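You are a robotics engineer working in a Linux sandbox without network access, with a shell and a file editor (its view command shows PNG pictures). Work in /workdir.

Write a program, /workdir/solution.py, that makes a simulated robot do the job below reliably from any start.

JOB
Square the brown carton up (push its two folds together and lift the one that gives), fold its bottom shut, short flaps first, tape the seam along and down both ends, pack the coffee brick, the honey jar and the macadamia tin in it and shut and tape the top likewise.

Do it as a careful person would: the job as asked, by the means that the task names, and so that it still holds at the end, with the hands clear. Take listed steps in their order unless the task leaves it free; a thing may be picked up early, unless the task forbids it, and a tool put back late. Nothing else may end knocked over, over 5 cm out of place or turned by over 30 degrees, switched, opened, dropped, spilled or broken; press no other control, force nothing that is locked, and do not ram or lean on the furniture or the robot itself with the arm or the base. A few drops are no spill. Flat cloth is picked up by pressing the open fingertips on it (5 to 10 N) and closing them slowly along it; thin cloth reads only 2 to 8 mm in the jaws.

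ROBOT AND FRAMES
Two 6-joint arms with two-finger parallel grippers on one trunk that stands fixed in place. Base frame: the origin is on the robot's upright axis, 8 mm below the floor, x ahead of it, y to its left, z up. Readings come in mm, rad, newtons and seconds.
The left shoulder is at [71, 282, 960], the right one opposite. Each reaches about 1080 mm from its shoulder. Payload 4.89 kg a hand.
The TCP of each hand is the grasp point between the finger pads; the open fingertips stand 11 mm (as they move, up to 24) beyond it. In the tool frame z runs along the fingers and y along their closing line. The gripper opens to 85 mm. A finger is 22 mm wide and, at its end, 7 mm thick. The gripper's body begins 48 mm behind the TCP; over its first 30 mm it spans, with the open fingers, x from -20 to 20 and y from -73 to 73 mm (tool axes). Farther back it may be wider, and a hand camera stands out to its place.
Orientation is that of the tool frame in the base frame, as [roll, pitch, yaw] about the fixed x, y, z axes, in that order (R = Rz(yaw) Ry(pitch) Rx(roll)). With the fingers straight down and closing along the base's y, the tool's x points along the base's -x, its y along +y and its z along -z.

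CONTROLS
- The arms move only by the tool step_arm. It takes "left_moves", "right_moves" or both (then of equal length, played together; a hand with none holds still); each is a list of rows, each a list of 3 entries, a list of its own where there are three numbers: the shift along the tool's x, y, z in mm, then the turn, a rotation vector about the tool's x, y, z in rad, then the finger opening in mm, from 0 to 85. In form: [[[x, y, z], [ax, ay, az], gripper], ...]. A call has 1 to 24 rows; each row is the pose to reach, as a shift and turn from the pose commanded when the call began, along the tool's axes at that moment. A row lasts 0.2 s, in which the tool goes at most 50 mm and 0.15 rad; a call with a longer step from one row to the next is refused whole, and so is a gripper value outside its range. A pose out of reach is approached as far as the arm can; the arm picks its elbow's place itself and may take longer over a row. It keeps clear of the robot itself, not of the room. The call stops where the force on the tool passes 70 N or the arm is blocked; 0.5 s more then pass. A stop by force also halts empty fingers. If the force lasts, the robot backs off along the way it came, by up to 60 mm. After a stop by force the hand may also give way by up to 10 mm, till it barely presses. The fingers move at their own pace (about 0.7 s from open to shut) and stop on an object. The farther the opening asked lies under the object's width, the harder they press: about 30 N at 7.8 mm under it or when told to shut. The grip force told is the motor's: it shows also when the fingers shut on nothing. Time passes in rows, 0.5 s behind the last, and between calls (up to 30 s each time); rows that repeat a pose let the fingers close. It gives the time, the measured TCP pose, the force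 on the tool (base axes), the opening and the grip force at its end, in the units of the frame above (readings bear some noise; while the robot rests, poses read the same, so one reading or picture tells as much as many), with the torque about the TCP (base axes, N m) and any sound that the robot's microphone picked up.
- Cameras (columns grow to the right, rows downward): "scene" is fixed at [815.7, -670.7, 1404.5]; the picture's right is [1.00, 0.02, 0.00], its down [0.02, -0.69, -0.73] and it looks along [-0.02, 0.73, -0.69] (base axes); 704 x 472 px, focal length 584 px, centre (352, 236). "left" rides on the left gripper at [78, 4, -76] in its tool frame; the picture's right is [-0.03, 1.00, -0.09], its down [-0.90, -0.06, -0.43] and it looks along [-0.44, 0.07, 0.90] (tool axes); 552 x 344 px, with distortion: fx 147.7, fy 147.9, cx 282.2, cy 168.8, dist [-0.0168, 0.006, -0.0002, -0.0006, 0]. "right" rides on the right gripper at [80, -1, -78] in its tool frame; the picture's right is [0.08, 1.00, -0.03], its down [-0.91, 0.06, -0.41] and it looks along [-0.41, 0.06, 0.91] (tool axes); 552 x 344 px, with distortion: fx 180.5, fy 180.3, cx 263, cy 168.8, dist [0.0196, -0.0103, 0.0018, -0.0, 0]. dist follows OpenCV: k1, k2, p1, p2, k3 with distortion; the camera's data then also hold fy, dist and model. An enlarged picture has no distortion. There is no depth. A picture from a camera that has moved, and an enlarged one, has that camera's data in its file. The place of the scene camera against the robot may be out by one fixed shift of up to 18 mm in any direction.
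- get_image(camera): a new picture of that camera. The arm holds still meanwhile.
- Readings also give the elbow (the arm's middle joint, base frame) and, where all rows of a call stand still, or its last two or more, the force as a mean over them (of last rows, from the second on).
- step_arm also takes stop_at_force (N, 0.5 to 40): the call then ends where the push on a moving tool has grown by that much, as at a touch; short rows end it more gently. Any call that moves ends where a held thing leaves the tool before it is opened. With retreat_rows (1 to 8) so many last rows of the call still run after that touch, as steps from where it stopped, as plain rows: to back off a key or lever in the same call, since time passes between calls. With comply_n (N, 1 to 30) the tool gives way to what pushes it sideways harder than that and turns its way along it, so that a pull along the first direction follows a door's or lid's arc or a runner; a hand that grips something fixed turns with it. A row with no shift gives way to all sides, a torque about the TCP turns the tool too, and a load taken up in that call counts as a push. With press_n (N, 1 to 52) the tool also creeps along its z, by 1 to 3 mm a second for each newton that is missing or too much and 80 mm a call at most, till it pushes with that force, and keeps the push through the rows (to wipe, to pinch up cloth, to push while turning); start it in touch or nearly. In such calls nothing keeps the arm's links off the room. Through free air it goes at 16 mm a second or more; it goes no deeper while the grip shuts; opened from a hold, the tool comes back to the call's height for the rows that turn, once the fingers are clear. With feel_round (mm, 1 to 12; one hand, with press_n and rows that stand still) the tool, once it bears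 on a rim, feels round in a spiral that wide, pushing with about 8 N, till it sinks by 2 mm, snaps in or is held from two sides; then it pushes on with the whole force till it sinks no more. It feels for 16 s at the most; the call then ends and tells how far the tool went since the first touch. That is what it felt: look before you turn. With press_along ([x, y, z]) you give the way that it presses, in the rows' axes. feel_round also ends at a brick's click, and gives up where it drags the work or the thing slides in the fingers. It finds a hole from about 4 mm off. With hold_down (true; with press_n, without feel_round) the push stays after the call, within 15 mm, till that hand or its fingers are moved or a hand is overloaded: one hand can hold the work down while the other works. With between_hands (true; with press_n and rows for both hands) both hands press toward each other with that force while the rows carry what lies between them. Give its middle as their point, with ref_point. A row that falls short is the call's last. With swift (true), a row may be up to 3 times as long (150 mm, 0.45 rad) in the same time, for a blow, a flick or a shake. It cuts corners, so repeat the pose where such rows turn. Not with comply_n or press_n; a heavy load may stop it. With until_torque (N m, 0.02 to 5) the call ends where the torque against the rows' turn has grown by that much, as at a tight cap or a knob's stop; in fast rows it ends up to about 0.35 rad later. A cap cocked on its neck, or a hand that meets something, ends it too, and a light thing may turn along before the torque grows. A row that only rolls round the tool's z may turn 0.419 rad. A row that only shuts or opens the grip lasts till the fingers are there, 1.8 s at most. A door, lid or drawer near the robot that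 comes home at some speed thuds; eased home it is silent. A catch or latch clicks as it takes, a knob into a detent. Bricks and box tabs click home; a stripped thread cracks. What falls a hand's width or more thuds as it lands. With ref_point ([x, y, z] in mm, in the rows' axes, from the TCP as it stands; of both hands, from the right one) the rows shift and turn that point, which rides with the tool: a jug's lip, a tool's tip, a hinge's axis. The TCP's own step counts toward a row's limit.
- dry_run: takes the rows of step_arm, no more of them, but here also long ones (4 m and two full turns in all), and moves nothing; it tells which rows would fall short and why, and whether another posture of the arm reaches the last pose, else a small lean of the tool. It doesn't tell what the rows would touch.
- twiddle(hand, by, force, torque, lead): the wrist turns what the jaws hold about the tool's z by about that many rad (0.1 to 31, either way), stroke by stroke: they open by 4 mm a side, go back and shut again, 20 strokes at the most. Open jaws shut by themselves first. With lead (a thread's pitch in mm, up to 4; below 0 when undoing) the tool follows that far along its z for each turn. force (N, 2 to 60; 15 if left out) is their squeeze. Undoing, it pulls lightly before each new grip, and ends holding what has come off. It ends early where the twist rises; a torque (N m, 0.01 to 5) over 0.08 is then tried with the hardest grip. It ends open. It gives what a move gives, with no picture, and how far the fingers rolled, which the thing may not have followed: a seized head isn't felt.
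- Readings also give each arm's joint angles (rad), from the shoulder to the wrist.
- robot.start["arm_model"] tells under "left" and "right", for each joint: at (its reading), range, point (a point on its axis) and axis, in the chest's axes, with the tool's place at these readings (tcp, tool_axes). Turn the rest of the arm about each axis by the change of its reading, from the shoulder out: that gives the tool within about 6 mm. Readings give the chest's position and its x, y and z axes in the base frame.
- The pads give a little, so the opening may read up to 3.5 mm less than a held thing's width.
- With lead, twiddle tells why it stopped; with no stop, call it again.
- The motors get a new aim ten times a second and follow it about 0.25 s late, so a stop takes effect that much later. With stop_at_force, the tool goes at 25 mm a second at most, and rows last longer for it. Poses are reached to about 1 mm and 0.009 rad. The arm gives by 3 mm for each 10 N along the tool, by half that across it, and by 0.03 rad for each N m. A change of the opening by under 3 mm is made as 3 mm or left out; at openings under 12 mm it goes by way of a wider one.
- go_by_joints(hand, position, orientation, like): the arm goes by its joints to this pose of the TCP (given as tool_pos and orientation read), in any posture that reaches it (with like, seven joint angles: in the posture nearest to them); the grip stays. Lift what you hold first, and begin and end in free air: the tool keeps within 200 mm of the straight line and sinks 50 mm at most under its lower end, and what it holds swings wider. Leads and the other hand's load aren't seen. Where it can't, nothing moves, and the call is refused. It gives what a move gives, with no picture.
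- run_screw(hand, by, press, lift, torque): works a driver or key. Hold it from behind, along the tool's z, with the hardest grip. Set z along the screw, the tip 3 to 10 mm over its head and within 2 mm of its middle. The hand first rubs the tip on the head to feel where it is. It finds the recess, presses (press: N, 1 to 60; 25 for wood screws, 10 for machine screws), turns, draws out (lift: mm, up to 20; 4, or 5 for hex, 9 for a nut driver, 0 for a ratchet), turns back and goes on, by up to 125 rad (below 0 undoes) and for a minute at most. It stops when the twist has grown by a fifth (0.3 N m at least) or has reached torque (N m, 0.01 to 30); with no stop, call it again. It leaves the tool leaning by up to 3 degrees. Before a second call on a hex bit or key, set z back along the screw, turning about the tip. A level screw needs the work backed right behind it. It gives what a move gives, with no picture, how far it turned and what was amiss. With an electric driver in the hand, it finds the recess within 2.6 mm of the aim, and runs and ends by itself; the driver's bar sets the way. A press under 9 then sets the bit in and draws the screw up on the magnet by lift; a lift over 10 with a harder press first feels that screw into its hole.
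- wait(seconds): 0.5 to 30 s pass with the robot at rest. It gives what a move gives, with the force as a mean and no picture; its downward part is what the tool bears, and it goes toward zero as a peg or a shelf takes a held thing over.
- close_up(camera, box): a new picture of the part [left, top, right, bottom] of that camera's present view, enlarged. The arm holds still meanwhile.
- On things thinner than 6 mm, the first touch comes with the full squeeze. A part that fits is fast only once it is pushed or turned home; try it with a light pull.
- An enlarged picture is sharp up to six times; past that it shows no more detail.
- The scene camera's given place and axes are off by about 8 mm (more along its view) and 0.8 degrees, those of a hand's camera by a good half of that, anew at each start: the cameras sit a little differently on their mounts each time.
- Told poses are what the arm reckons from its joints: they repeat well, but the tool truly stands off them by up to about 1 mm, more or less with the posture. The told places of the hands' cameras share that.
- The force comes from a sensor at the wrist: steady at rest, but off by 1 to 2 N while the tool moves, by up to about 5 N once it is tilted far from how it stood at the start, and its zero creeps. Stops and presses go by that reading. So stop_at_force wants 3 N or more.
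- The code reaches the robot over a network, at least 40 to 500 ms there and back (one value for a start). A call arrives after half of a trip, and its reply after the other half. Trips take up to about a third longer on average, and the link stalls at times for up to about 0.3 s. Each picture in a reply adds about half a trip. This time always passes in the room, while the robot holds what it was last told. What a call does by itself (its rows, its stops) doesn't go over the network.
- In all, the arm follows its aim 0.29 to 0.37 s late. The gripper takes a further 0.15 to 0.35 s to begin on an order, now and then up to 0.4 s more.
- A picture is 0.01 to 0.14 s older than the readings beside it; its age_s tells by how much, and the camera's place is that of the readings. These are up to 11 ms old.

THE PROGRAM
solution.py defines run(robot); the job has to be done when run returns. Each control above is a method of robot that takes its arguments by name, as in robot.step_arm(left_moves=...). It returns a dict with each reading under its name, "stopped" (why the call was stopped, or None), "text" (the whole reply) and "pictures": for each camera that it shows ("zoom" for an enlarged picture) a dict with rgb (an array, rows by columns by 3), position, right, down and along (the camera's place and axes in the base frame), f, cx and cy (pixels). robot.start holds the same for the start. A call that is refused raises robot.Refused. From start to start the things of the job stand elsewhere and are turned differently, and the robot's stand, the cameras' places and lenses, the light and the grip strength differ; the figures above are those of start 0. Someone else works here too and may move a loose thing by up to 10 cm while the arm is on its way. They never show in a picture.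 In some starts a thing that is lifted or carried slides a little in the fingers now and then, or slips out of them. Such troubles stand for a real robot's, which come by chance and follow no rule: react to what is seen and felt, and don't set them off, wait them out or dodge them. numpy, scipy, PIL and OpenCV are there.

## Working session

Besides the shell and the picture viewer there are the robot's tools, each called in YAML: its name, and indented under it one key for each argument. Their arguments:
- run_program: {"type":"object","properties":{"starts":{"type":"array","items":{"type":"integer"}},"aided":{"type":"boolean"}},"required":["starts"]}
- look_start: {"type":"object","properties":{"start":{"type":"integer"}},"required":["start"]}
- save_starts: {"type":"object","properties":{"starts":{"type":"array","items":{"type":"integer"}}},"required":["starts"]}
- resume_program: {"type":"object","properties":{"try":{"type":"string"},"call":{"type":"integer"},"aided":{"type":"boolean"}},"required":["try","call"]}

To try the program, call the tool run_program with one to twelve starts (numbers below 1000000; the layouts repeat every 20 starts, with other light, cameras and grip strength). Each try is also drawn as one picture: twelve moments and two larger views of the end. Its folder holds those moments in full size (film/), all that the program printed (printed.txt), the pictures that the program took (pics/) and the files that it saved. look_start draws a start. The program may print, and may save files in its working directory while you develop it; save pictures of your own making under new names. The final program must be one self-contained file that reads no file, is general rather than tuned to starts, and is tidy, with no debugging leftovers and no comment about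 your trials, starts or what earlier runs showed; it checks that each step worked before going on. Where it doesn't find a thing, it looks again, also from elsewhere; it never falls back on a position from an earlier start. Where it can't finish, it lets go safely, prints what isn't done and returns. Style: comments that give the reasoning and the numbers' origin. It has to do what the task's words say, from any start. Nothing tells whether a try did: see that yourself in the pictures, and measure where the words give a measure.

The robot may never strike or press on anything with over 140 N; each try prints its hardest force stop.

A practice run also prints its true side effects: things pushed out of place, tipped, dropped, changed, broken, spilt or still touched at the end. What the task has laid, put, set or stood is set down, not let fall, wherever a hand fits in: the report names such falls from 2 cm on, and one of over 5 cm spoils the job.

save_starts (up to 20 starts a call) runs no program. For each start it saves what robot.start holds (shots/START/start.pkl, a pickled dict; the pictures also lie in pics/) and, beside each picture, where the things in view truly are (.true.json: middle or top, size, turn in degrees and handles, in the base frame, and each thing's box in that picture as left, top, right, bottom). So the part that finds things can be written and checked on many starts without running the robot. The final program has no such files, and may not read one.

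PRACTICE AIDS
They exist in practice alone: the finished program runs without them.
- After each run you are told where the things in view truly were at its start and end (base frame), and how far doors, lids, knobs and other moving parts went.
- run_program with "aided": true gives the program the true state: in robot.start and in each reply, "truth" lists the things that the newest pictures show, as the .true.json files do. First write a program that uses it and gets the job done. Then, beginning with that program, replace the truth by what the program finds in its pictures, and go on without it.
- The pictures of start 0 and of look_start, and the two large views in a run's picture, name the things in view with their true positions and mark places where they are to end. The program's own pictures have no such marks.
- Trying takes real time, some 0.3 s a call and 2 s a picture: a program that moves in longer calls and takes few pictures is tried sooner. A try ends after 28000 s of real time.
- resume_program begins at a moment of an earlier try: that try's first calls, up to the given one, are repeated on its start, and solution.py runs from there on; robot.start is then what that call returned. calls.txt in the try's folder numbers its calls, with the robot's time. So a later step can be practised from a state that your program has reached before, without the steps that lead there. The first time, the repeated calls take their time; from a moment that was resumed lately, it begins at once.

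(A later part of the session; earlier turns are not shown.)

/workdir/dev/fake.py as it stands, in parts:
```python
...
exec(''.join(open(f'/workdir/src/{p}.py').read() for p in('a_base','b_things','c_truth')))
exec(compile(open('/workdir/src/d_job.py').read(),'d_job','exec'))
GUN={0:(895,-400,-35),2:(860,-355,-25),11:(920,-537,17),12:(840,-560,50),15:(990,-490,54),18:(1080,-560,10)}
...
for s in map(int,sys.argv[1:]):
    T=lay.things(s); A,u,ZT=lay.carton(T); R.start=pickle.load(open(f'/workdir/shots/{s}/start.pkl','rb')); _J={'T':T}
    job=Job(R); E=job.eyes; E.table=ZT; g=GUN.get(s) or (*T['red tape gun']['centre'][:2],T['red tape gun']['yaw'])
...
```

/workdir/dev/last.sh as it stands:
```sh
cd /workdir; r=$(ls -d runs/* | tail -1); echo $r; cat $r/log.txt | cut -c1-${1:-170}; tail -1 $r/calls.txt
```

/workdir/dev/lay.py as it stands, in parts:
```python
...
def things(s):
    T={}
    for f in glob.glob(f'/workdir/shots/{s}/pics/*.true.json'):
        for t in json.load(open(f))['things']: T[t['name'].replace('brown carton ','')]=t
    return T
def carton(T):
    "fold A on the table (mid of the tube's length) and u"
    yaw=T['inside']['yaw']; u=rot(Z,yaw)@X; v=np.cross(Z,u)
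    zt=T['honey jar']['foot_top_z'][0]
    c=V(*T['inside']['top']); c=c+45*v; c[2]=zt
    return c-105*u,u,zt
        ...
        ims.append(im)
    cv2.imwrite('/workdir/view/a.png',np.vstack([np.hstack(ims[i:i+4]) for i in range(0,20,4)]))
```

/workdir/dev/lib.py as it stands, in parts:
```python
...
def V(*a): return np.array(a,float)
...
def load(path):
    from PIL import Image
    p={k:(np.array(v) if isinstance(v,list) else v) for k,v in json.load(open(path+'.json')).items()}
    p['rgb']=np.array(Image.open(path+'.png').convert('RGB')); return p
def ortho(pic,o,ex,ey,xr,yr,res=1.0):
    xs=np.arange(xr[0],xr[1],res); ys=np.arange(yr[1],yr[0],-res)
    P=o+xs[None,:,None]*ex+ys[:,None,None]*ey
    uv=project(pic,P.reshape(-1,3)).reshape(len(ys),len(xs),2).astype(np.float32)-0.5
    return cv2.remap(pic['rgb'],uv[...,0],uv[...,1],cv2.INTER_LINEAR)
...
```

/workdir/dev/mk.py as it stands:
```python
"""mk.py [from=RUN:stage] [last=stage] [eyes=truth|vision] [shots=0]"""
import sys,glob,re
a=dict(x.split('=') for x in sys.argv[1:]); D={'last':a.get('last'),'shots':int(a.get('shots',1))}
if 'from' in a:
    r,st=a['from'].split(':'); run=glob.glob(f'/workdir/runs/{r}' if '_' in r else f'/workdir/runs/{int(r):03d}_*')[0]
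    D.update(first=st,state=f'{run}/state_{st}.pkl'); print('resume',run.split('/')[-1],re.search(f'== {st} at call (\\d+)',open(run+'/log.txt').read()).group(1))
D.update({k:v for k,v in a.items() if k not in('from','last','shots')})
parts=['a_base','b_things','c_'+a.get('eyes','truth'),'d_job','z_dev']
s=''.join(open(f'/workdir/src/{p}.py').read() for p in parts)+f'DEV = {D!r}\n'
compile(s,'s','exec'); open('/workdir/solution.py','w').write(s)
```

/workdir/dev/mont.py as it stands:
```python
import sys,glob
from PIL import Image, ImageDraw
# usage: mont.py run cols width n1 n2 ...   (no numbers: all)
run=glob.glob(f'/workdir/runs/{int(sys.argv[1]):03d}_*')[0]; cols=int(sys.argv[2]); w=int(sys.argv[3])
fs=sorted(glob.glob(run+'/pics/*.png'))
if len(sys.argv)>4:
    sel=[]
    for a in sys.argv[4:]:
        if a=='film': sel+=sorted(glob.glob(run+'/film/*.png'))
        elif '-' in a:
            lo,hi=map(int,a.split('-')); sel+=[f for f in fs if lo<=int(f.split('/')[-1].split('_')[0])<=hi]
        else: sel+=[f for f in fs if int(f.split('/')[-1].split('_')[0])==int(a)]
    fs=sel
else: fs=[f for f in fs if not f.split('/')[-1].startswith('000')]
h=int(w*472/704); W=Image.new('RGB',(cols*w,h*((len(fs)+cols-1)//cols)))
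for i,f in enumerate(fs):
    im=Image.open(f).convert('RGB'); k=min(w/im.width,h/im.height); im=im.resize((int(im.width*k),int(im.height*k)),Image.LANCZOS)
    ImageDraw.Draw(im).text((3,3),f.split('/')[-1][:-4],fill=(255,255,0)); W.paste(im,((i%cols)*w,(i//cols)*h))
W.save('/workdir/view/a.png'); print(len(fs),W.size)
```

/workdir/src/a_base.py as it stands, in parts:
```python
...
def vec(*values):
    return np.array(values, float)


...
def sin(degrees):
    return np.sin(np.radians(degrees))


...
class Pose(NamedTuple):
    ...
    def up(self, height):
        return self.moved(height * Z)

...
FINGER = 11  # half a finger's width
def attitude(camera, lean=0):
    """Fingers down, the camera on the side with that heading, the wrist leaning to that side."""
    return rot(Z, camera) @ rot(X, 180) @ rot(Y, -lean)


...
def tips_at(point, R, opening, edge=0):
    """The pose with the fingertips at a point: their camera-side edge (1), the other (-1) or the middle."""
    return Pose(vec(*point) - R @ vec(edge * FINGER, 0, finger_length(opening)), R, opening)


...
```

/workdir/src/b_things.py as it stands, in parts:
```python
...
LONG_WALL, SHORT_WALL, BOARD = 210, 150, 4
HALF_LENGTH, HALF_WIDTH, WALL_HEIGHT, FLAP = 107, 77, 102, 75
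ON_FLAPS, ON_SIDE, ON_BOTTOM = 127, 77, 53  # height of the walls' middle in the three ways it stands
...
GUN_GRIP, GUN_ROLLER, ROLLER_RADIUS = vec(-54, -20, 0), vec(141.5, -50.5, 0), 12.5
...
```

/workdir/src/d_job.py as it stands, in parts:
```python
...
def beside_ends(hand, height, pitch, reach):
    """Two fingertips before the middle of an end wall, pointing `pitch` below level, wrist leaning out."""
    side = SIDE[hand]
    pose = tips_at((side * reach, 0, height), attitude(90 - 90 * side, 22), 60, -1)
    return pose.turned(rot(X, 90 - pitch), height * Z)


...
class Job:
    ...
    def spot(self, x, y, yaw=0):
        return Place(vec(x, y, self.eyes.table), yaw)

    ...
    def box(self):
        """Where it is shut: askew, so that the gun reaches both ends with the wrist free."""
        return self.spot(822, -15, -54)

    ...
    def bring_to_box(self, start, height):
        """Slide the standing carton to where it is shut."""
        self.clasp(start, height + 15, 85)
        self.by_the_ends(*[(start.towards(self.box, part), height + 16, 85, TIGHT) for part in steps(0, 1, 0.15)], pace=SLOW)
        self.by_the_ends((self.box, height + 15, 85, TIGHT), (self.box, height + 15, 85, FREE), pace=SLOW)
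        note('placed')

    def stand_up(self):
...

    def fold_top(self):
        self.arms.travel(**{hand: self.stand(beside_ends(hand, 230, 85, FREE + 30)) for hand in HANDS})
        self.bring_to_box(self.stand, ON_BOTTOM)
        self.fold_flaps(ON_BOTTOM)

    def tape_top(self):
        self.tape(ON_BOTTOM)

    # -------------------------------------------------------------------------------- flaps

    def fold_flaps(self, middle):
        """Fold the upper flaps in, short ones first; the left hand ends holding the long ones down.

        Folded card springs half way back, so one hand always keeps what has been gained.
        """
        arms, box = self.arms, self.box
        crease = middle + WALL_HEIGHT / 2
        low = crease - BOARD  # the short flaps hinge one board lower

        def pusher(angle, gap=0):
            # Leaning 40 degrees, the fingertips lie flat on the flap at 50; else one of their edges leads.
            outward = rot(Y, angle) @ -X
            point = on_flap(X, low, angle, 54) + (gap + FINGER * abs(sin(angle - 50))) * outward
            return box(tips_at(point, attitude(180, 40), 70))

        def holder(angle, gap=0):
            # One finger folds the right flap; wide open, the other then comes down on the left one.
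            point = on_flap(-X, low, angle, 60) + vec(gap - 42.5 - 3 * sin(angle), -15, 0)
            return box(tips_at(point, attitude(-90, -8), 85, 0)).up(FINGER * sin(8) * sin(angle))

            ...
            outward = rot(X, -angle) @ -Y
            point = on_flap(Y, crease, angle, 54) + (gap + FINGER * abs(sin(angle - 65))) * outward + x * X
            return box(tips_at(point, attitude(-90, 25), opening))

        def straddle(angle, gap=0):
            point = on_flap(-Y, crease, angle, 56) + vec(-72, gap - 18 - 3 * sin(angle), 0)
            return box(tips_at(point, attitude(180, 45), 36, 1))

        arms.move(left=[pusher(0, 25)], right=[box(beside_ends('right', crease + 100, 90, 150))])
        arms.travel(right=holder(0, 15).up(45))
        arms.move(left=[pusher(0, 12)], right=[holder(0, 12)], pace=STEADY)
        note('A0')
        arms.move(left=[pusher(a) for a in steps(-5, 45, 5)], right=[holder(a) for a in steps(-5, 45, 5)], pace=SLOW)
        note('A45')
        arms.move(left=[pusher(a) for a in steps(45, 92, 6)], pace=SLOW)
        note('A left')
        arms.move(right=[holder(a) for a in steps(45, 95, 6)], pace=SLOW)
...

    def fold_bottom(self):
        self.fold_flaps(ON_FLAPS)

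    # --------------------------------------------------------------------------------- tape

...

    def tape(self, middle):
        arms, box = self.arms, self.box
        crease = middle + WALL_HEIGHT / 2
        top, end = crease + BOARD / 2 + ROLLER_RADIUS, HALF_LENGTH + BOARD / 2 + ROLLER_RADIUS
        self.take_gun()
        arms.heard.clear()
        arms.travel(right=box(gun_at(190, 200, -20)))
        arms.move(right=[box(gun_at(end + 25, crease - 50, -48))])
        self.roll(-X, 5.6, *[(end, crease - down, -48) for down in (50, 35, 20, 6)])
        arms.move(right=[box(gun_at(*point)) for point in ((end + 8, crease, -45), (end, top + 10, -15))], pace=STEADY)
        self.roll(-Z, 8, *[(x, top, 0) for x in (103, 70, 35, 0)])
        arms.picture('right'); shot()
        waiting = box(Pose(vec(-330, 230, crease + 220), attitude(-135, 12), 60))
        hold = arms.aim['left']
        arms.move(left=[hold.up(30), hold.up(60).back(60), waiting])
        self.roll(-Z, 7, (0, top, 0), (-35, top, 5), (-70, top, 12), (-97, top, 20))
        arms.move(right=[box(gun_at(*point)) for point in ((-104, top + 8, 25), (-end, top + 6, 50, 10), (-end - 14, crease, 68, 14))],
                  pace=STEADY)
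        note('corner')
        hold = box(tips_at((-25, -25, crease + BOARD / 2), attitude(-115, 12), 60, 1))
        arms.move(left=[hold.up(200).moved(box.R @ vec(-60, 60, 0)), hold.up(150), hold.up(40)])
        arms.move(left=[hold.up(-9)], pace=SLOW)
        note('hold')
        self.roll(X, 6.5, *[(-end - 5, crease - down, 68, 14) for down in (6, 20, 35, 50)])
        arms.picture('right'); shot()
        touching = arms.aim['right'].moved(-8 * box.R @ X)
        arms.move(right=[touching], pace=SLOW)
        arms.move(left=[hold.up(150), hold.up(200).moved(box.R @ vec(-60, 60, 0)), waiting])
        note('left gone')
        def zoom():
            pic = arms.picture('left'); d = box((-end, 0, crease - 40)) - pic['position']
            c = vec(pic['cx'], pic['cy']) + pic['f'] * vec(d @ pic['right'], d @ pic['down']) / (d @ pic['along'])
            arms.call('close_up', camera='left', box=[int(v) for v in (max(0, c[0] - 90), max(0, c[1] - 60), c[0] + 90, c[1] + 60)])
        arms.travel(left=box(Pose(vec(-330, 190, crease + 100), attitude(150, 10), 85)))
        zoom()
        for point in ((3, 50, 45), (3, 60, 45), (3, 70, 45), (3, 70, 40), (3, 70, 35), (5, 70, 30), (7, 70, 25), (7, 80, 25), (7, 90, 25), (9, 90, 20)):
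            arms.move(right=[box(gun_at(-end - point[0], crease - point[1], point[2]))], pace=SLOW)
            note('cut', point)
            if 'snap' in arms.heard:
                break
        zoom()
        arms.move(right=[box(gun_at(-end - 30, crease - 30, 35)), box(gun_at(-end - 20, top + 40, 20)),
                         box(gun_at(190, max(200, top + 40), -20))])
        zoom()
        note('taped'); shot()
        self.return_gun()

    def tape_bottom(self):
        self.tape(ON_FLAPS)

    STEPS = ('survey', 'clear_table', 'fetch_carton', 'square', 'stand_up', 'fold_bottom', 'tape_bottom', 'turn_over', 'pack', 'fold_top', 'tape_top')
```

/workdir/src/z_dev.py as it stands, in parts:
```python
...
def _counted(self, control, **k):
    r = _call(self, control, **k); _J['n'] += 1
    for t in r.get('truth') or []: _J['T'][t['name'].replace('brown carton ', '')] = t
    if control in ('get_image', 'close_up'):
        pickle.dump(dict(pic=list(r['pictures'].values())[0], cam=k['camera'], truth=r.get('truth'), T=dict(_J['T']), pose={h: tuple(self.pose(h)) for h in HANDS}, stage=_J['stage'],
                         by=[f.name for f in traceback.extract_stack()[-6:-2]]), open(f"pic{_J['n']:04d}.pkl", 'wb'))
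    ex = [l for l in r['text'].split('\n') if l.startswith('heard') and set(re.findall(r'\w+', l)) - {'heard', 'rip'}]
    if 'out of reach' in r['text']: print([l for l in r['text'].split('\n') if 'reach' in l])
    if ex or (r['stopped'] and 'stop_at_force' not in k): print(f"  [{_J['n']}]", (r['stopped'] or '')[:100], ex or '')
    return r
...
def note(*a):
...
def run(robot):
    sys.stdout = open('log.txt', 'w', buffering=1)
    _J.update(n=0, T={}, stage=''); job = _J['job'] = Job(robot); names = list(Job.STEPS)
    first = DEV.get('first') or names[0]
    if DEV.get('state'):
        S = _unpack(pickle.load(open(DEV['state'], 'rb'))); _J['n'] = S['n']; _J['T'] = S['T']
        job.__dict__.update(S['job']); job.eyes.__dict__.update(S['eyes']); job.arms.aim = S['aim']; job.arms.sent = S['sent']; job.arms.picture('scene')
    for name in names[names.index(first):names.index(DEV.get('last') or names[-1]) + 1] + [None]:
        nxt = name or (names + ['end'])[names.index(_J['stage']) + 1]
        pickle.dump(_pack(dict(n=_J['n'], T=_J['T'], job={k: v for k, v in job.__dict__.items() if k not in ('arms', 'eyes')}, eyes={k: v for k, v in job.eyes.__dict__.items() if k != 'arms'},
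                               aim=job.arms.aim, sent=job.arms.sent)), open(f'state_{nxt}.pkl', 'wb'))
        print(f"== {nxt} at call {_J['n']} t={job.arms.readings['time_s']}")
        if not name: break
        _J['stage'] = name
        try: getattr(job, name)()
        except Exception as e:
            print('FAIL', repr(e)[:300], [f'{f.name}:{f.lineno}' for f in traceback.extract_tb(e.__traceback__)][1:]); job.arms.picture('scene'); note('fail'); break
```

```bash
cd /workdir && grep -n "^def \|^class " dev/lib.py | cut -c1-170; sed -n '/^def ortho/,/^def [a-z]*(/p' dev/lib.py | head -20; cat dev/lay.py | head -30
```

```text
5:def V(*a): return np.array(a,float)
6:def unit(v): v=np.asarray(v,float); return v/np.linalg.norm(v)
7:def rot(axis,deg): return Rot.from_rotvec(unit(axis)*np.radians(deg)).as_matrix()
8:def rv(R): return Rot.from_matrix(R).as_rotvec()
9:def frame(z,y):
12:class Kin:
35:class Bot:
100:def project(pic,P):
107:def ray(pic,uv):
111:def on_z(pic,uv,z):
113:def load(path):
117:def ortho(pic,o,ex,ey,xr,yr,res=1.0):
123:def quiet(): sys.stdout=open('log.txt','w',buffering=1)
124:def kins(start): return {h:Kin(start['arm_model'][h],V(0,0,960)) for h in('left','right')}
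125:def joints(b,h): return np.array(b.last[h+'_joint angles'])[[0,1,3,4,5,6]]
126:def look(b,K,h,pic0,mount,target,d,dirn,half,zmin=830):
141:def solve(K,p,R,seed=None):
147:def travel(b,K,h,p,R,g=None,seed=None,**k):
158:def aik(h,p,R):
168:def sq(h,c,u,phi,beta=65,half=108):
172:def flaps(b):
177:def tip(g): return float(np.interp(g,[0,30,45,60,75,85],[24,23.7,22,19,15,11.2]))
178:def push(c,n,half,zc,t,r=55,up=0,lean=15,g=60):
185:def gun(roller,d,psi):
189:def poke(c,n,half,zc,t,r=55,up=0,lean=20,fwd=35):
194:def pinch(c,u,n,zc,t,g=0,back=0,fwd=45,ax=-60,r=55):
198:def straddle(c,u,zc,t,ax=-35,r=60,dz=0,lean=45):
201:def sidehold(c,u,z,ax=45,off=8,lean=45,yaw=0):
204:def gunf(roller,d,psi,F):
208:def rep(b,s):
def ortho(pic,o,ex,ey,xr,yr,res=1.0):
    xs=np.arange(xr[0],xr[1],res); ys=np.arange(yr[1],yr[0],-res)
    P=o+xs[None,:,None]*ex+ys[:,None,None]*ey
    uv=project(pic,P.reshape(-1,3)).reshape(len(ys),len(xs),2).astype(np.float32)-0.5
    return cv2.remap(pic['rgb'],uv[...,0],uv[...,1],cv2.INTER_LINEAR)
import sys
def quiet(): sys.stdout=open('log.txt','w',buffering=1)
import sys; sys.path.insert(0,'/workdir/dev')
from lib import *
import glob
def things(s):
    T={}
    for f in glob.glob(f'/workdir/shots/{s}/pics/*.true.json'):
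        for t in json.load(open(f))['things']: T[t['name'].replace('brown carton ','')]=t
    return T
def carton(T):
    "fold A on the table (mid of the tube's length) and u"
    yaw=T['inside']['yaw']; u=rot(Z,yaw)@X; v=np.cross(Z,u)
    zt=T['honey jar']['foot_top_z'][0]
    c=V(*T['inside']['top']); c=c+45*v; c[2]=zt
    return c-105*u,u,zt
if __name__=='__main__':
    ims=[]
    for s in range(20):
        T=things(s); A,u,zt=carton(T); v=np.cross(Z,u)
        im=np.full((260,480,3),255,np.uint8)
        P=lambda p:(int((400-p[1])*0.42),int((1180-p[0])*0.42))
        poly=lambda pts,c:cv2.polylines(im,[np.array([P(p) for p in pts])],True,c,1,cv2.LINE_AA)
        for y in(-400,-200,0,200): cv2.line(im,P((1180,y)),P((560,y)),(220,220,220))
        for x in(660,800,1000,1085): cv2.line(im,P((x,400)),P((x,-800)),(200,200,200))
        poly([A-126*v,A+360*u-126*v,A+360*u+126*v,A+126*v],(0,80,160)); poly([A-51*v,A+360*u-51*v,A+360*u+51*v,A+51*v],(0,80,160))
        for k,c in(('honey jar',(0,160,255)),('macadamia tin',(255,0,0))): cv2.circle(im,P(T[k]['centre']),11,c,1,cv2.LINE_AA)
        t=T['coffee brick']; R=rot(Z,t['yaw']); poly([V(*t['centre'])+R@V(a*50,b*25,0) for a,b in((1,1),(1,-1),(-1,-1),(-1,1))],(0,140,0))
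        if 'red tape gun' in T:
            t=T['red tape gun']; R=rot(Z,t['yaw']); c=V(*t['centre']); poly([c+R@V(a,b,0) for a,b in((-153,-9),(-153,-31),(153,-60),(130,-25),(80,50),(0,55),(-20,-9))],(0,0,255))
        for h,y in((0,420),(1,-420)): cv2.circle(im,P((60,y)),int(926*.42),(230,200,200),1)
        cv2.putText(im,f"{s} yaw {T['inside']['yaw']:.0f}",(350,20),0,0.5,(0,0,0)); cv2.rectangle(im,(0,0),(479,259),(0,0,0))
```

```bash
cd /workdir && cat > dev/t4.py <<'E'
import sys; sys.path.insert(0,'/workdir/dev')
from lay import *
import pickle
ims=[]
for s in range(20):
    T=things(s); A,u,zt=carton(T); p=pickle.load(open(f'/workdir/shots/{s}/start.pkl','rb'))['pictures']['scene']
    im=ortho(p,V(0,0,zt),-Y,X,(-500,780),(520,1240),3.3).copy()
    P=lambda x,y:(int((500-y)/3.3),int((1240-x)/3.3))
    for x in(670,): cv2.line(im,P(x,500),P(x,-780),(0,255,255))
    cv2.line(im,P(520,0),P(1240,0),(0,255,255))
    cv2.putText(im,str(s),(3,15),0,.5,(255,255,0)); ims.append(im)
W=np.vstack([np.hstack(ims[i:i+4]) for i in range(0,20,4)]); cv2.imwrite('/workdir/view/a.png',W[...,::-1]); print(W.shape)
E
python3 dev/t4.py
```

```text
(1095, 1552, 3)
```

View /workdir/view/a.png

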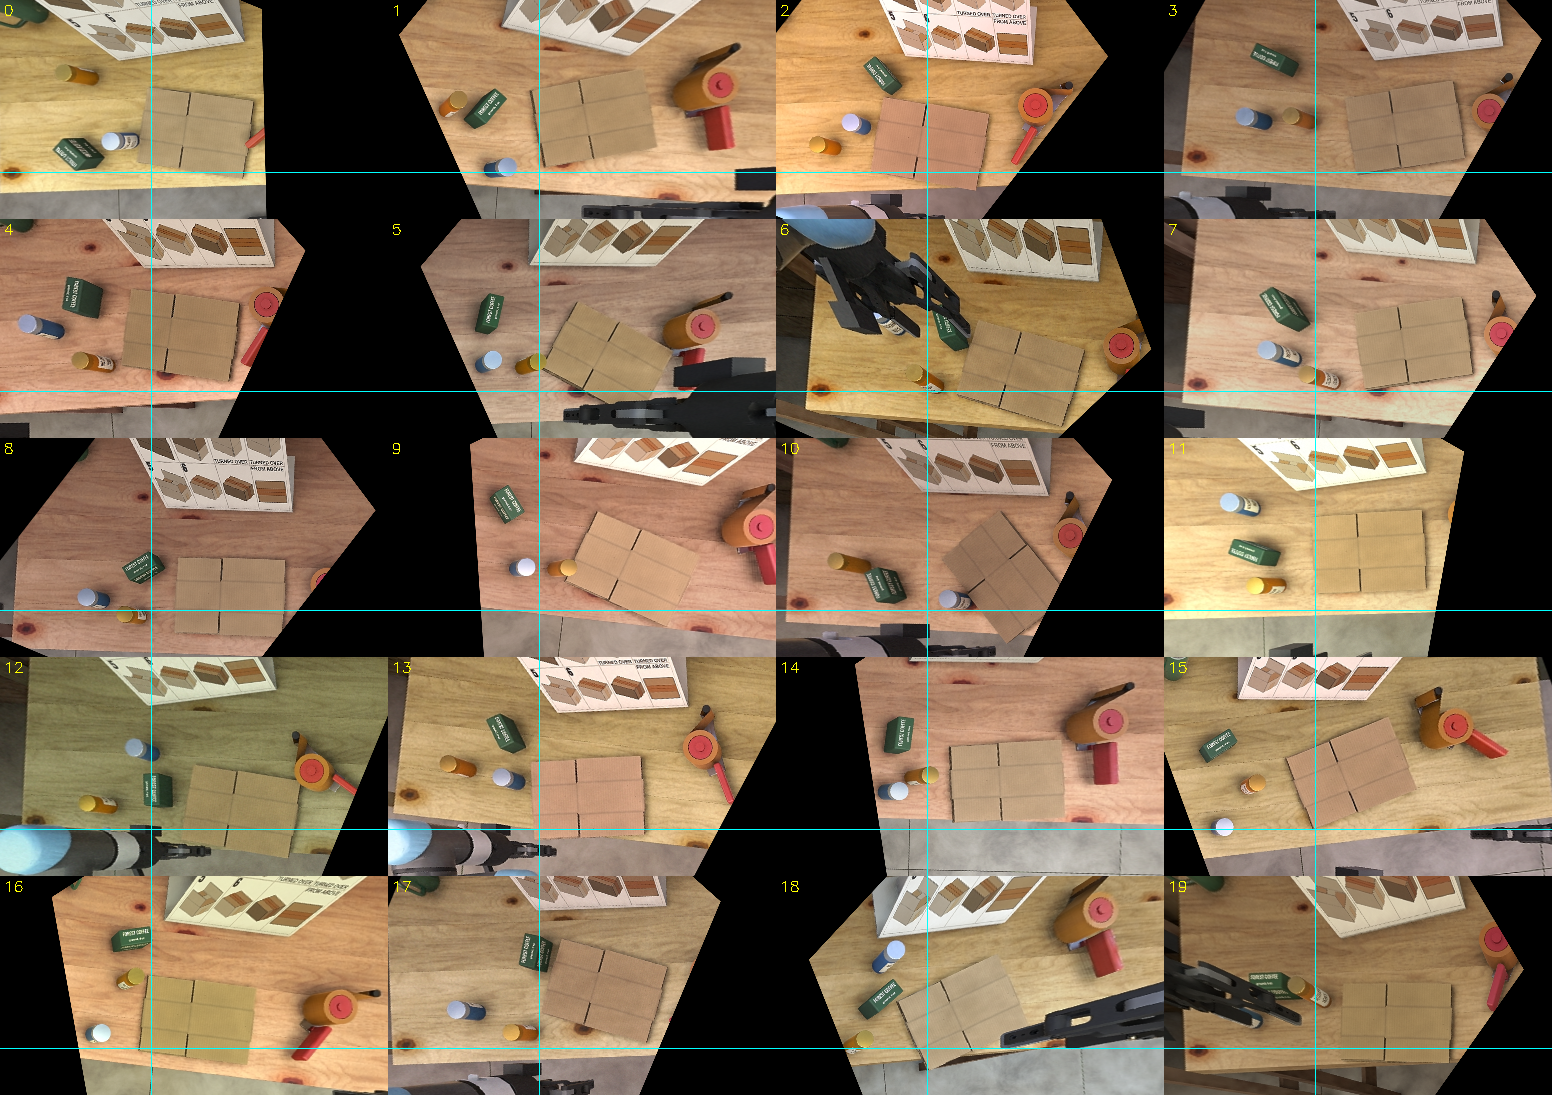

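```bash
cd /workdir && python3 - <<'E'
s=open('src/d_job.py').read()
s=s.replace("return self.spot(822, -15, -54)","return self.spot(810, -25, -57)")
s=s.replace("vec(gap - 42.5 - 3 * sin(angle), -15, 0)","vec(gap - 42.5 - 3 * sin(angle), -26, 0)")
s=s.replace("return box(tips_at(point, attitude(-90, -8), 85, 0)).up(FINGER * sin(8) * sin(angle))","return box(tips_at(point, attitude(-90, -2), 85))")
s=s.replace("right=[box(beside_ends('right', crease + 100, 90, 150))])","right=[box(tips_at((145, -20, crease + 100), attitude(0), 60))])")
open('src/d_job.py','w').write(s)
E
python3 dev/fake.py 11; python3 dev/mk.py from=39:stand_up
```

```text
11 t 625; 
stretch 0.985 put_aside:147l | 0.985 fold_flaps:358r | 0.985 take:121l | 0.985 fetch_carton:165l | 0.982 fold_flaps:359r
roll 157 set_down:129l | 157 pack:305l | 157 pack:306l | 157 pack:307l | 157 pack:309l
table 14.2 by_the_ends:234l | 15.5 by_the_ends:234r | 26.8 square:219l | 26.8 square:222l | 26.8 square:225l
owncam 14.9 tape:481r | 16.4 tape:471r | 16.4 tape:472r | 16.4 tape:478r | 17.4 tape:461r
gap 12.9 fold_flaps:366 grip-grip | 37.3 tape:466 fore-roll | 37.9 fold_flaps:368 grip-grip | 40.4 fold_flaps:364 grip-grip | 43.1 roll:435 fore-roll
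resume 039_start11 73
```

resume_program:
  try: "039_start11"
  call: 73
  aided: true

```text
start 11: the program ran to its end; ended at 350 s after 108 calls; force stops 0; side effects: farm gun is still touched; picture: runs/045_start11/film.png
truly, at the start (base frame, mm): brown carton middle [839.0, -120.0, 734.0], turned -87.0 degrees; coffee brick middle [837.0, 145.0, 757.0], turned 69.0 degrees; brown carton inside top [794.0, -122.0, 811.0], turned -87.0 degrees; honey jar middle [736.0, 98.0, 765.0], turned -69.0 degrees; macadamia tin middle [984.0, 182.0, 761.0], turned 29.0 degrees; brown carton back bottom flap middle [758.0, -274.0, 743.0], turned to 0.0 degrees (shut 90.0, open 0.0); brown carton right bottom flap middle [764.0, -304.0, 737.0], turned to -0.0 degrees (shut 90.0, open 0.0); brown carton back wall middle [847.0, -270.0, 743.0], turned to 178.0 degrees (shut 90.0, open 0.0); brown carton front bottom flap middle [750.0, -125.0, 734.0], turned to 0.0 degrees (shut 90.0, open 0.0); brown carton right wall middle [848.0, -300.0, 737.0], turned to 2.0 degrees (shut 90.0, open 0.0); brown carton left bottom flap middle [753.0, -94.0, 740.0], turned to 0.0 degrees (shut 90.0, open 0.0); brown carton left wall middle [837.0, -90.0, 740.0], turned to 2.0 degrees (shut 90.0, open 0.0); brown carton right top flap middle [933.0, -295.0, 737.0], turned to -0.0 degrees (shut 90.0, open 0.0); brown carton back top flap middle [936.0, -265.0, 743.0], turned to 0.0 degrees (shut 90.0, open 0.0)
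truly, at the end (base frame, mm): brown carton middle [750.0, -70.0, 859.0], turned -56.0 degrees; coffee brick middle [791.0, 239.0, 757.0], turned -13.0 degrees; brown carton inside top [814.0, -27.0, 903.0], turned -56.0 degrees; honey jar middle [811.0, 340.0, 765.0], turned -67.0 degrees; macadamia tin middle [984.0, 182.0, 761.0], turned 29.0 degrees; red tape gun middle [662.0, 155.0, 958.0], turned -42.0 degrees; brown carton left wall middle [754.0, 63.0, 859.0], turned to 91.5 degrees (shut 90.0, open 0.0); brown carton left bottom flap middle [776.0, 32.0, 905.0], turned to 90.0 degrees (shut 90.0, open 0.0); brown carton left top flap middle [754.0, 63.0, 774.0], turned to 0.0 degrees (shut 90.0, open 0.0); brown carton front bottom flap middle [782.0, -49.0, 909.0], turned to 90.3 degrees (shut 90.0, open 0.0); brown carton back bottom flap middle [844.0, -2.0, 909.0], turned to 90.2 degrees (shut 90.0, open 0.0); brown carton back wall middle [876.0, 19.0, 859.0], turned to 88.5 degrees (shut 90.0, open 0.0); brown carton front top flap middle [751.0, -70.0, 770.0], turned to 0.9 degrees (shut 90.0, open 0.0); brown carton right bottom flap middle [851.0, -83.0, 905.0], turned to 90.0 degrees (shut 90.0, open 0.0); brown carton back top flap middle [876.0, 18.0, 770.0], turned to 0.9 degrees (shut 90.0, open 0.0); brown carton right wall middle [873.0, -114.0, 859.0], turned to 91.5 degrees (shut 90.0, open 0.0)
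truly, parts that move: brown carton back bottom flap turns from 90 (shut) to 0 (open) degrees: 0 at the start, 0 to 90.3 on the way, 90.2 at the end; brown carton right bottom flap turns from 90 (shut) to 0 (open) degrees: -0 at the start, -0 to 91.9 on the way, 90 at the end; brown carton back wall turns from 90 (shut) to 0 (open) degrees: 178 at the start, 88 to 178 on the way, 88.5 at the end; brown carton front bottom flap turns from 90 (shut) to 0 (open) degrees: 0 at the start, 0 to 90.3 on the way, 90.3 at the end; brown carton right wall turns from 90 (shut) to 0 (open) degrees: 2 at the start, 2 to 92 on the way, 91.5 at the end; brown carton left bottom flap turns from 90 (shut) to 0 (open) degrees: 0 at the start, 0 to 92.5 on the way, 90 at the end; brown carton left wall turns from 90 (shut) to 0 (open) degrees: 2 at the start, 2 to 92 on the way, 91.5 at the end; brown carton right top flap turns from 90 (shut) to 0 (open) degrees: -0 at the start, -0 to -0 on the way, -0 at the end
```

```bash
cd /workdir && sh dev/last.sh 150 | grep -v "^9[0-9] \|^10[0-8] "
```

```text
runs/045_start11
== stand_up at call 74 t=154.6
77 clasped | th90 b:1,3,0,0 t:0,-0,0,0 box[ 39 -29  78] -31/0 L-13,10,-1 R13,-10,-0
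83 released 126 | th90 b:2,1,0,0 t:0,-0,0,0 box[ 19 -34 126] -35/90 L0,-0,0 R0,3,-2
86 clasped | th90 b:2,1,0,0 t:0,-0,0,0 box[ 19 -33 126] -35/90 L-11,7,0 R12,-6,-0
88 placed | th90 b:2,1,0,0 t:0,-0,1,0 box[  0   2 126] 1/90 L0,0,-1 R1,2,0
== fold_bottom at call 88 t=184.3
109 D90 | th92 b:90,90,90,90 t:0,-0,2,0 box[  2   1 126] 1/90 L-0,1,19 R-3,1,10
110 held | th92 b:90,90,90,90 t:0,-0,1,1 box[  1   2 126] 1/90 L-0,2,18 R-0,0,-0
== tape_bottom at call 110 t=233.6
116 gun 21.9 | th92 b:90,90,90,90 t:0,-0,1,1 box[  1   2 126] 1/90 L-0,1,18 R-1,-2,1
124 121.5 128.0 -48 f -0.2 depth 0.6 rips 1 g 21.9 [ 0. -7.  1.] | th92 b:90,90,90,90 t:0,-0,1,1 box[  1   2 126] 1/90 L-0,1,19 R6,1,-4
126 121.5 143.0 -48 f 3.6 depth 1.6 rips 2 g 21.9 [ 0. -8.  1.] | th92 b:90,90,90,90 t:0,-0,1,1 box[  1   2 126] 1/90 L-1,1,19 R6,2,-5
128 121.5 158.0 -48 f 3.0 depth 2.9 rips 2 g 21.9 [ 0. -9.  0.] | th92 b:90,90,90,90 t:0,-0,1,1 box[  1   2 126] 1/90 L-2,1,19 R6,2,-4
129 121.5 172.0 -48 f 5.1 depth 2.9 rips 3 g 21.9 [ 1. -9.  1.] | th92 b:90,90,90,90 t:0,-0,1,1 box[  1   2 126] 1/90 L-3,1,19 R6,1,-6
136 103 192.5 0 f 0.1 depth 5.5 rips 4 g 21.9 [-0.  2. -1.] | th92 b:90,90,90,90 t:0,-0,1,1 box[  1   2 126] 1/90 L-0,1,19 R-1,-0,4
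137 70 192.5 0 f 9.3 depth 5.5 rips 5 g 21.9 [-1.  1. -0.] | th92 b:90,90,90,90 t:0,-0,1,1 box[  1   2 126] 1/90 L0,2,19 R1,-1,5
138 35 192.5 0 f 8.4 depth 5.5 rips 6 g 21.9 [ 1.  1. -0.] | th92 b:90,90,90,90 t:0,-0,1,1 box[  1   2 126] 1/90 L0,1,19 R1,-1,4
141 0 192.5 0 f 9.6 depth 3.9 rips 7 g 21.9 [ 0.  0. -0.] | th92 b:90,90,90,90 t:0,-0,1,1 box[  1   2 126] 1/90 L-0,1,19 R1,-1,3
150 0 192.5 0 f -0.1 depth 4.8 rips 7 g 21.9 [ 0.  2. -0.] | th92 b:90,90,90,90 t:?,-0,1,1 box[  1   2 126] 1/90 L1,0,-0 R1,-0,3
151 -35 192.5 5 f 7.1 depth 4.8 rips 8 g 21.9 [ 1.  0. -0.] | th92 b:90,90,90,90 t:0,?,1,1 box[  1   2 126] 1/90 L0,0,-0 R0,-1,3
152 -70 192.5 12 f 7.5 depth 4.8 rips 10 g 21.9 [ 1. -3. -1.] | th92 b:90,90,90,90 t:0,?,1,1 box[  1   2 126] 1/90 L1,0,-0 R-0,-2,3
155 -97 192.5 20 f 9.7 depth 2.8 rips 11 g 21.9 [ 0. -2.  0.] | th92 b:90,90,90,90 t:0,?,1,1 box[ -2   2 127] 1/90 L0,-0,-0 R0,-2,4
156 corner | th92 b:90,90,90,90 t:0,?,1,1 box[  1   2 126] 1/90 L1,0,0 R-0,-3,-3
158 hold | th92 b:90,90,90,90 t:0,?,1,1 box[  1   3 126] 1/90 L-1,0,10 R0,-4,-4
168 -126.5 172.0 68 14 f 0.1 depth 13.2 rips 12 g 21.9 [1. 6. 3.] | th92 b:90,90,90,90 t:0,?,1,1 box[  2   3 126] 1/90 L0,0,11 R-6,-4,-4
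170 -126.5 158.0 68 14 f 4.9 depth 14.0 rips 13 g 21.9 [-0.  7.  2.] | th92 b:90,90,90,90 t:0,?,1,1 box[  3   3 126] 1/90 L1,1,11 R-6,-3,-3
171 -126.5 143.0 68 14 f 6.0 depth 14.0 rips 14 g 21.9 [0. 7. 4.] | th92 b:90,90,90,90 t:0,?,1,1 box[  3   3 126] 1/90 L1,1,11 R-6,-4,-3
172 -126.5 128.0 68 14 f 5.8 depth 14.0 rips 14 g 21.9 [-0.  8.  4.] | th92 b:90,90,90,90 t:0,?,1,1 box[  3   3 126] 1/90 L1,1,10 R-6,-4,-2
  [176] stopped in row 3 (left hand): the held thing left the tool; the commanded pose is now the measured o 
177 left gone | th92 b:90,90,90,90 t:0,?,1,1 box[  2   2 126] 1/90 L1,0,0 R-0,-3,-4
FAIL Refused('363 is not a number from 0 to 344') ['tape_bottom:829', 'tape:815', 'zoom:813', '_counted:840', 'call:188', 'call:68', '_answer:54']
180 fail | th92 b:90,90,90,90 t:0,?,1,1 box[  2   2 126] 1/90 L-0,-0,0 R0,-3,-4
180 350.3 s get_image
```

```bash
cd /workdir && python3 - <<'E'
s=open('src/d_job.py').read()
s=s.replace('''    def tape(self, middle):
        arms, box = self.arms, self.box
        crease = middle + WALL_HEIGHT / 2
''','''    def lay_tape(self):
        arms, box, crease = self.arms, self.box, self.crease
''')
s=s.replace('''        def zoom():''','''
    def cut_tape(self):
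        arms, box, crease = self.arms, self.box, self.crease
        top, end = crease + BOARD / 2 + ROLLER_RADIUS, HALF_LENGTH + BOARD / 2 + ROLLER_RADIUS
        def zoom():''')
s=s.replace("c[0] + 90, c[1] + 60)]","min(552, c[0] + 90), min(344, c[1] + 60))]").replace("attitude(150, 10)","attitude(150, 35)")
s=s.replace('''    def tape_bottom(self):
        self.tape(ON_FLAPS)

''','').replace('''    def tape_top(self):
        self.tape(ON_BOTTOM)

''','').replace('''    def fold_bottom(self):
        self.fold_flaps(ON_FLAPS)

''','')
s=s.replace("def fold_flaps(self, middle):","def fold_flaps(self):").replace('''        arms, box = self.arms, self.box
        crease = middle + WALL_HEIGHT / 2
''','''        arms, box, crease = self.arms, self.box, self.crease
''')
s=s.replace("        note('placed')\n","        self.crease = height + WALL_HEIGHT / 2\n        note('placed')\n")
s=s.replace("def fold_top(self):","def bring_packed(self):").replace("        self.fold_flaps(ON_BOTTOM)\n","")
s=s.replace("'fold_bottom', 'tape_bottom', 'turn_over', 'pack', 'fold_top', 'tape_top')","'fold_flaps', 'lay_tape', 'cut_tape', 'turn_over', 'pack', 'bring_packed', 'fold_flaps2', 'lay_tape2', 'cut_tape2')")
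s=s.replace("(-97, top, 20)","(-93, top, 20)").replace("(-end - 5, crease - down, 68, 14)","(-end + 3, crease - down, 68, 14)")
open('src/d_job.py','w').write(s)
s=open('src/z_dev.py').read()
s=s.replace("getattr(job, name)()","getattr(job, name.rstrip('2'))()")
open('src/z_dev.py','w').write(s)
import pickle
S=pickle.load(open('runs/045_start11/state_tape_bottom.pkl','rb')); S['job']['crease']=178; pickle.dump(S,open('runs/045_start11/state_lay_tape.pkl','wb'))
open('runs/045_start11/log.txt','a').write('== lay_tape at call 110\n')
E
python3 dev/mk.py from=45:lay_tape
```

```text
resume 045_start11 110
```

resume_program:
  try: "045_start11"
  call: 110
  aided: true

```text
start 11: the program ran to its end; ended at 494 s after 147 calls; force stops 0; side effects: honey jar was let fall 3 cm into its place; picture: runs/046_start11/film.png
truly, at the start (base frame, mm): brown carton middle [839.0, -120.0, 734.0], turned -87.0 degrees; coffee brick middle [837.0, 145.0, 757.0], turned 69.0 degrees; brown carton inside top [794.0, -122.0, 811.0], turned -87.0 degrees; honey jar middle [736.0, 98.0, 765.0], turned -69.0 degrees; macadamia tin middle [984.0, 182.0, 761.0], turned 29.0 degrees; brown carton back bottom flap middle [758.0, -274.0, 743.0], turned to 0.0 degrees (shut 90.0, open 0.0); brown carton right bottom flap middle [764.0, -304.0, 737.0], turned to -0.0 degrees (shut 90.0, open 0.0); brown carton back wall middle [847.0, -270.0, 743.0], turned to 178.0 degrees (shut 90.0, open 0.0); brown carton front bottom flap middle [750.0, -125.0, 734.0], turned to 0.0 degrees (shut 90.0, open 0.0); brown carton right wall middle [848.0, -300.0, 737.0], turned to 2.0 degrees (shut 90.0, open 0.0); brown carton left bottom flap middle [753.0, -94.0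, 740.0], turned to 0.0 degrees (shut 90.0, open 0.0); brown carton left wall middle [837.0, -90.0, 740.0], turned to 2.0 degrees (shut 90.0, open 0.0); brown carton right top flap middle [933.0, -295.0, 737.0], turned to -0.0 degrees (shut 90.0, open 0.0); brown carton back top flap middle [936.0, -265.0, 743.0], turned to 0.0 degrees (shut 90.0, open 0.0)
truly, at the end (base frame, mm): brown carton middle [859.0, -66.0, 785.0], turned -92.0 degrees; coffee brick middle [790.0, -60.0, 761.0], turned 178.0 degrees; brown carton inside top [782.0, -64.0, 740.0], turned -92.0 degrees; honey jar middle [812.0, 337.0, 765.0], turned -69.0 degrees; macadamia tin middle [984.0, 182.0, 761.0], turned 29.0 degrees; brown carton right wall middle [778.0, -169.0, 785.0], turned to 91.4 degrees (shut 90.0, open 0.0); brown carton right bottom flap middle [781.0, -130.0, 738.0], turned to 89.8 degrees (shut 90.0, open 0.0); brown carton front bottom flap middle [820.0, -65.0, 734.0], turned to 90.2 degrees (shut 90.0, open 0.0); brown carton back bottom flap middle [743.0, -58.0, 734.0], turned to 90.2 degrees (shut 90.0, open 0.0); brown carton right top flap middle [778.0, -168.0, 870.0], turned to 1.4 degrees (shut 90.0, open 0.0); brown carton back wall middle [705.0, -57.0, 785.0], turned to 88.6 degrees (shut 90.0, open 0.0); brown carton front top flap middle [859.0, -66.0, 873.0], turned to -1.2 degrees (shut 90.0, open 0.0); brown carton back top flap middle [704.0, -57.0, 873.0], turned to -1.4 degrees (shut 90.0, open 0.0); brown carton left bottom flap middle [783.0, 7.0, 738.0], turned to 89.8 degrees (shut 90.0, open 0.0); brown carton left wall middle [786.0, 45.0, 785.0], turned to 91.4 degrees (shut 90.0, open 0.0); brown carton left top flap middle [786.0, 44.0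, 870.0], turned to 1.0 degrees (shut 90.0, open 0.0)
truly, parts that move: brown carton back bottom flap turns from 90 (shut) to 0 (open) degrees: 0 at the start, 0 to 90.3 on the way, 90.2 at the end; brown carton right bottom flap turns from 90 (shut) to 0 (open) degrees: -0 at the start, -0 to 91.9 on the way, 89.8 at the end; brown carton back wall turns from 90 (shut) to 0 (open) degrees: 178 at the start, 88 to 178 on the way, 88.6 at the end; brown carton front bottom flap turns from 90 (shut) to 0 (open) degrees: 0 at the start, 0 to 90.3 on the way, 90.2 at the end; brown carton right wall turns from 90 (shut) to 0 (open) degrees: 2 at the start, 2 to 92 on the way, 91.4 at the end; brown carton left bottom flap turns from 90 (shut) to 0 (open) degrees: 0 at the start, 0 to 92.5 on the way, 89.8 at the end; brown carton left wall turns from 90 (shut) to 0 (open) degrees: 2 at the start, 2 to 92 on the way, 91.4 at the end; brown carton right top flap turns from 90 (shut) to 0 (open) degrees: -0 at the start, -0 to 4 on the way, 1.4 at the end
```

```bash
cd /workdir && sh dev/last.sh 150 | sed -n '/corner/,$p'
```

```text
154 corner | th92 b:90,90,90,90 t:0,?,1,1 box[  1   2 126] 1/90 L1,1,0 R0,-3,-4
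156 hold | th92 b:90,90,90,90 t:0,?,1,1 box[  1   3 126] 1/90 L-1,-0,10 R0,-4,-4
164 -118.5 172 68 14 f 0.1 depth 5.4 rips 11 g 21.9 [0. 7. 3.] | th92 b:90,90,90,90 t:0,?,1,1 box[  2   3 126] 1/90 L1,1,10 R-6,-4,-3
166 -118.5 158 68 14 f 4.9 depth 6.2 rips 12 g 21.9 [-0.  8.  3.] | th92 b:90,90,90,90 t:0,?,1,1 box[  2   3 126] 1/90 L1,1,10 R-6,-3,-3
168 -118.5 143 68 14 f 4.6 depth 7.1 rips 13 g 21.9 [-0.  7.  2.] | th92 b:90,90,90,90 t:0,?,1,1 box[  3   3 126] 1/90 L2,1,10 R-7,-3,-3
169 -118.5 128 68 14 f 6.8 depth 7.1 rips 13 g 21.9 [1. 8. 3.] | th92 b:90,90,90,90 t:0,?,1,1 box[  3   3 126] 1/90 L2,1,10 R-7,-4,-3
  [173] stopped in row 3 (left hand): the held thing left the tool; the commanded pose is now the measured o 
174 left gone | th92 b:90,90,90,90 t:0,?,1,1 box[  2   3 126] 1/90 L-0,1,0 R-0,-3,-4
== cut_tape at call 174 t=342.4
178 cut 3 50 45 | th92 b:90,90,90,90 t:0,?,1,1 box[  2   3 126] 1/90 L-1,1,0 R-0,-3,-4
179 cut 3 60 45 | th92 b:90,90,90,90 t:0,?,1,1 box[  2   3 126] 1/90 L-1,1,0 R0,-3,-2
180 cut 3 70 45 | th92 b:90,90,90,90 t:0,?,1,1 box[  2   3 126] 1/90 L-0,0,-0 R-1,-3,-3
181 cut 3 70 40 | th92 b:90,90,90,90 t:0,?,1,1 box[  2   3 126] 1/90 L-0,1,0 R-0,-3,-4
182 cut 3 70 35 | th92 b:90,90,90,90 t:0,?,1,1 box[  3   3 126] 1/90 L-1,0,0 R-1,-3,-4
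183 cut 5 70 30 | th92 b:90,90,90,90 t:0,?,1,1 box[  8   3 126] 0/90 L-1,1,0 R-1,-2,-4
184 cut 7 70 25 | th92 b:90,90,90,90 t:0,?,1,1 box[ 13   3 126] 0/90 L-0,0,0 R-1,-2,-4
185 cut 7 80 25 | th92 b:90,90,90,90 t:0,?,1,1 box[ 21   3 126] -1/90 L-1,1,-0 R-2,-2,-3
186 cut 7 90 25 | th92 b:90,90,90,90 t:0,?,1,1 box[ 29   4 126] -1/90 L-0,1,0 R-1,-2,-2
187 cut 9 90 20 | th92 b:90,90,90,90 t:0,?,1,1 box[ 36   4 126] -1/90 L-1,1,0 R-2,-3,-4
  [190]  ['heard: snap']
192 taped | th91 b:90,90,90,90 t:0,-0,?,? box[ 36   4 126] -1/90 L-0,1,0 R-0,-0,-4
197 set down [-0.3 -0.6  1.2] | th91 b:90,?,90,90 t:0,-0,?,? box[ 36   4 126] -1/90 L-0,2,0 R-1,-2,-1
== turn_over at call 199 t=380.0
204 clasped | th92 b:90,?,90,90 t:0,-0,1,1 box[  1   5 126] -3/90 L-15,3,-0 R14,0,-0
  [211] stopped in row 3 (left hand): the held thing left the tool; the commanded pose is now the measured o 
212 released 74 | th91 b:90,?,90,90 t:0,-0,1,1 box[ 20 -34  78] -34/180 L-0,0,1 R1,4,-1
215 clasped | th91 b:90,?,90,90 t:0,4,1,1 box[ 20 -34  78] -34/180 L-12,11,0 R11,-10,2
220 released 54 | th91 b:90,?,90,90 t:1,2,1,1 box[ 20 -34  52] -34/90 L0,-0,1 R0,3,-1
== pack at call 220 t=426.5
228 took coffee brick 49.5 | th91 b:90,?,90,90 t:1,2,1,1 box[ 20 -34  52] -34/90 L-0,0,1 R1,0,-0
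233 in | th91 b:90,90,90,90 t:1,2,1,1 box[ 20 -34  52] -34/90 L-0,1,-1 R1,0,-0
234 in | th91 b:90,90,90,90 t:1,2,1,1 box[ 20 -34  52] -34/90 L-0,0,-1 R0,0,-0
235 in | th91 b:90,90,90,90 t:1,1,-1,-1 box[ 15 -43  52] -35/90 L-0,1,-1 R1,1,0
237 set down [-0.1  0.3 -4.1] | th91 b:90,90,90,90 t:1,1,-1,-1 box[ 15 -43  52] -35/90 L-0,1,0 R1,1,-0
239 packed [ 0.   0.  28.4] | th91 b:90,90,90,90 t:1,1,-1,-1 box[ 15 -43  52] -35/90 L0,-0,1 R1,1,0
246 took honey jar 50.1 | th91 b:90,?,90,90 t:1,1,-1,-1 box[ 15 -43  52] -35/90 L-1,0,1 R0,0,0
  [247] stopped in row 5 (left hand): the held thing left the tool; the commanded pose is now the measured o 
252 in | th91 b:90,90,90,90 t:1,1,-1,-1 box[ 15 -43  52] -35/90 L-0,1,1 R0,0,0
253 in | th91 b:90,90,90,90 t:1,1,-1,-1 box[ 15 -43  52] -35/90 L-0,1,1 R0,0,0
254 in | th91 b:90,90,90,90 t:1,1,-1,-1 box[ 15 -43  52] -35/90 L-0,0,0 R-0,0,0
FAIL Trouble('nothing bears what the hand holds') ['pack:645', 'set_down:466']
257 fail | th91 b:90,90,90,90 t:1,1,-1,-1 box[ 15 -43  52] -35/90 L-0,0,1 R-0,0,0
257 493.9 s get_image
```

```bash
cd /workdir && sh dev/last.sh 60 | grep rips | head -12; python3 dev/mont.py 46 4 380; ls runs/046_start11/pics | grep png | tr '\n' ' '
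```

```text
126 121.5 128 -48 f 0.0 depth 0.8 rips 1 g 21.9 [ 1. -7.  1.
128 121.5 143 -48 f 3.5 depth 1.9 rips 2 g 21.9 [-0. -8.  1.
129 121.5 158 -48 f 5.1 depth 1.9 rips 2 g 21.9 [ 1. -9.  1.
130 121.5 172 -48 f 5.5 depth 1.9 rips 3 g 21.9 [ 0. -9.  2.
136 103 192.5 0 f 0.0 depth 4.7 rips 4 g 21.9 [ 0. -0. -1.] 
137 70 192.5 0 f 8.1 depth 4.7 rips 5 g 21.9 [ 1.  0. -0.] |
138 35 192.5 0 f 7.8 depth 4.7 rips 6 g 21.9 [ 0.  0. -0.] |
139 0 192.5 0 f 7.6 depth 4.7 rips 7 g 21.9 [ 0. -0. -1.] | 
148 0 192.5 0 f -0.2 depth 4.8 rips 7 g 21.9 [ 0.  0. -1.] |
149 -35 192.5 5 f 7.9 depth 4.8 rips 8 g 21.9 [ 1. -1. -0.] 
151 -70 192.5 12 f 9.6 depth 3.5 rips 9 g 21.9 [ 0. -2. -1.]
153 -93 192.5 20 f 9.0 depth 2.5 rips 10 g 21.9 [ 1. -2.  0.
25 (1520, 1778)
145_scene.png 147_right.png 149_right.png 177_right.png 178_scene.png 209_right.png 210_scene.png 215_left.png 216_zoom.png 228_left.png 229_zoom.png 231_left.png 232_zoom.png 233_scene.png 266_left.png 268_left.png 274_left.png 275_right.png 280_scene.png 285_left.png 287_left.png 295_left.png 296_right.png 300_scene.png 302_scene.png 
```

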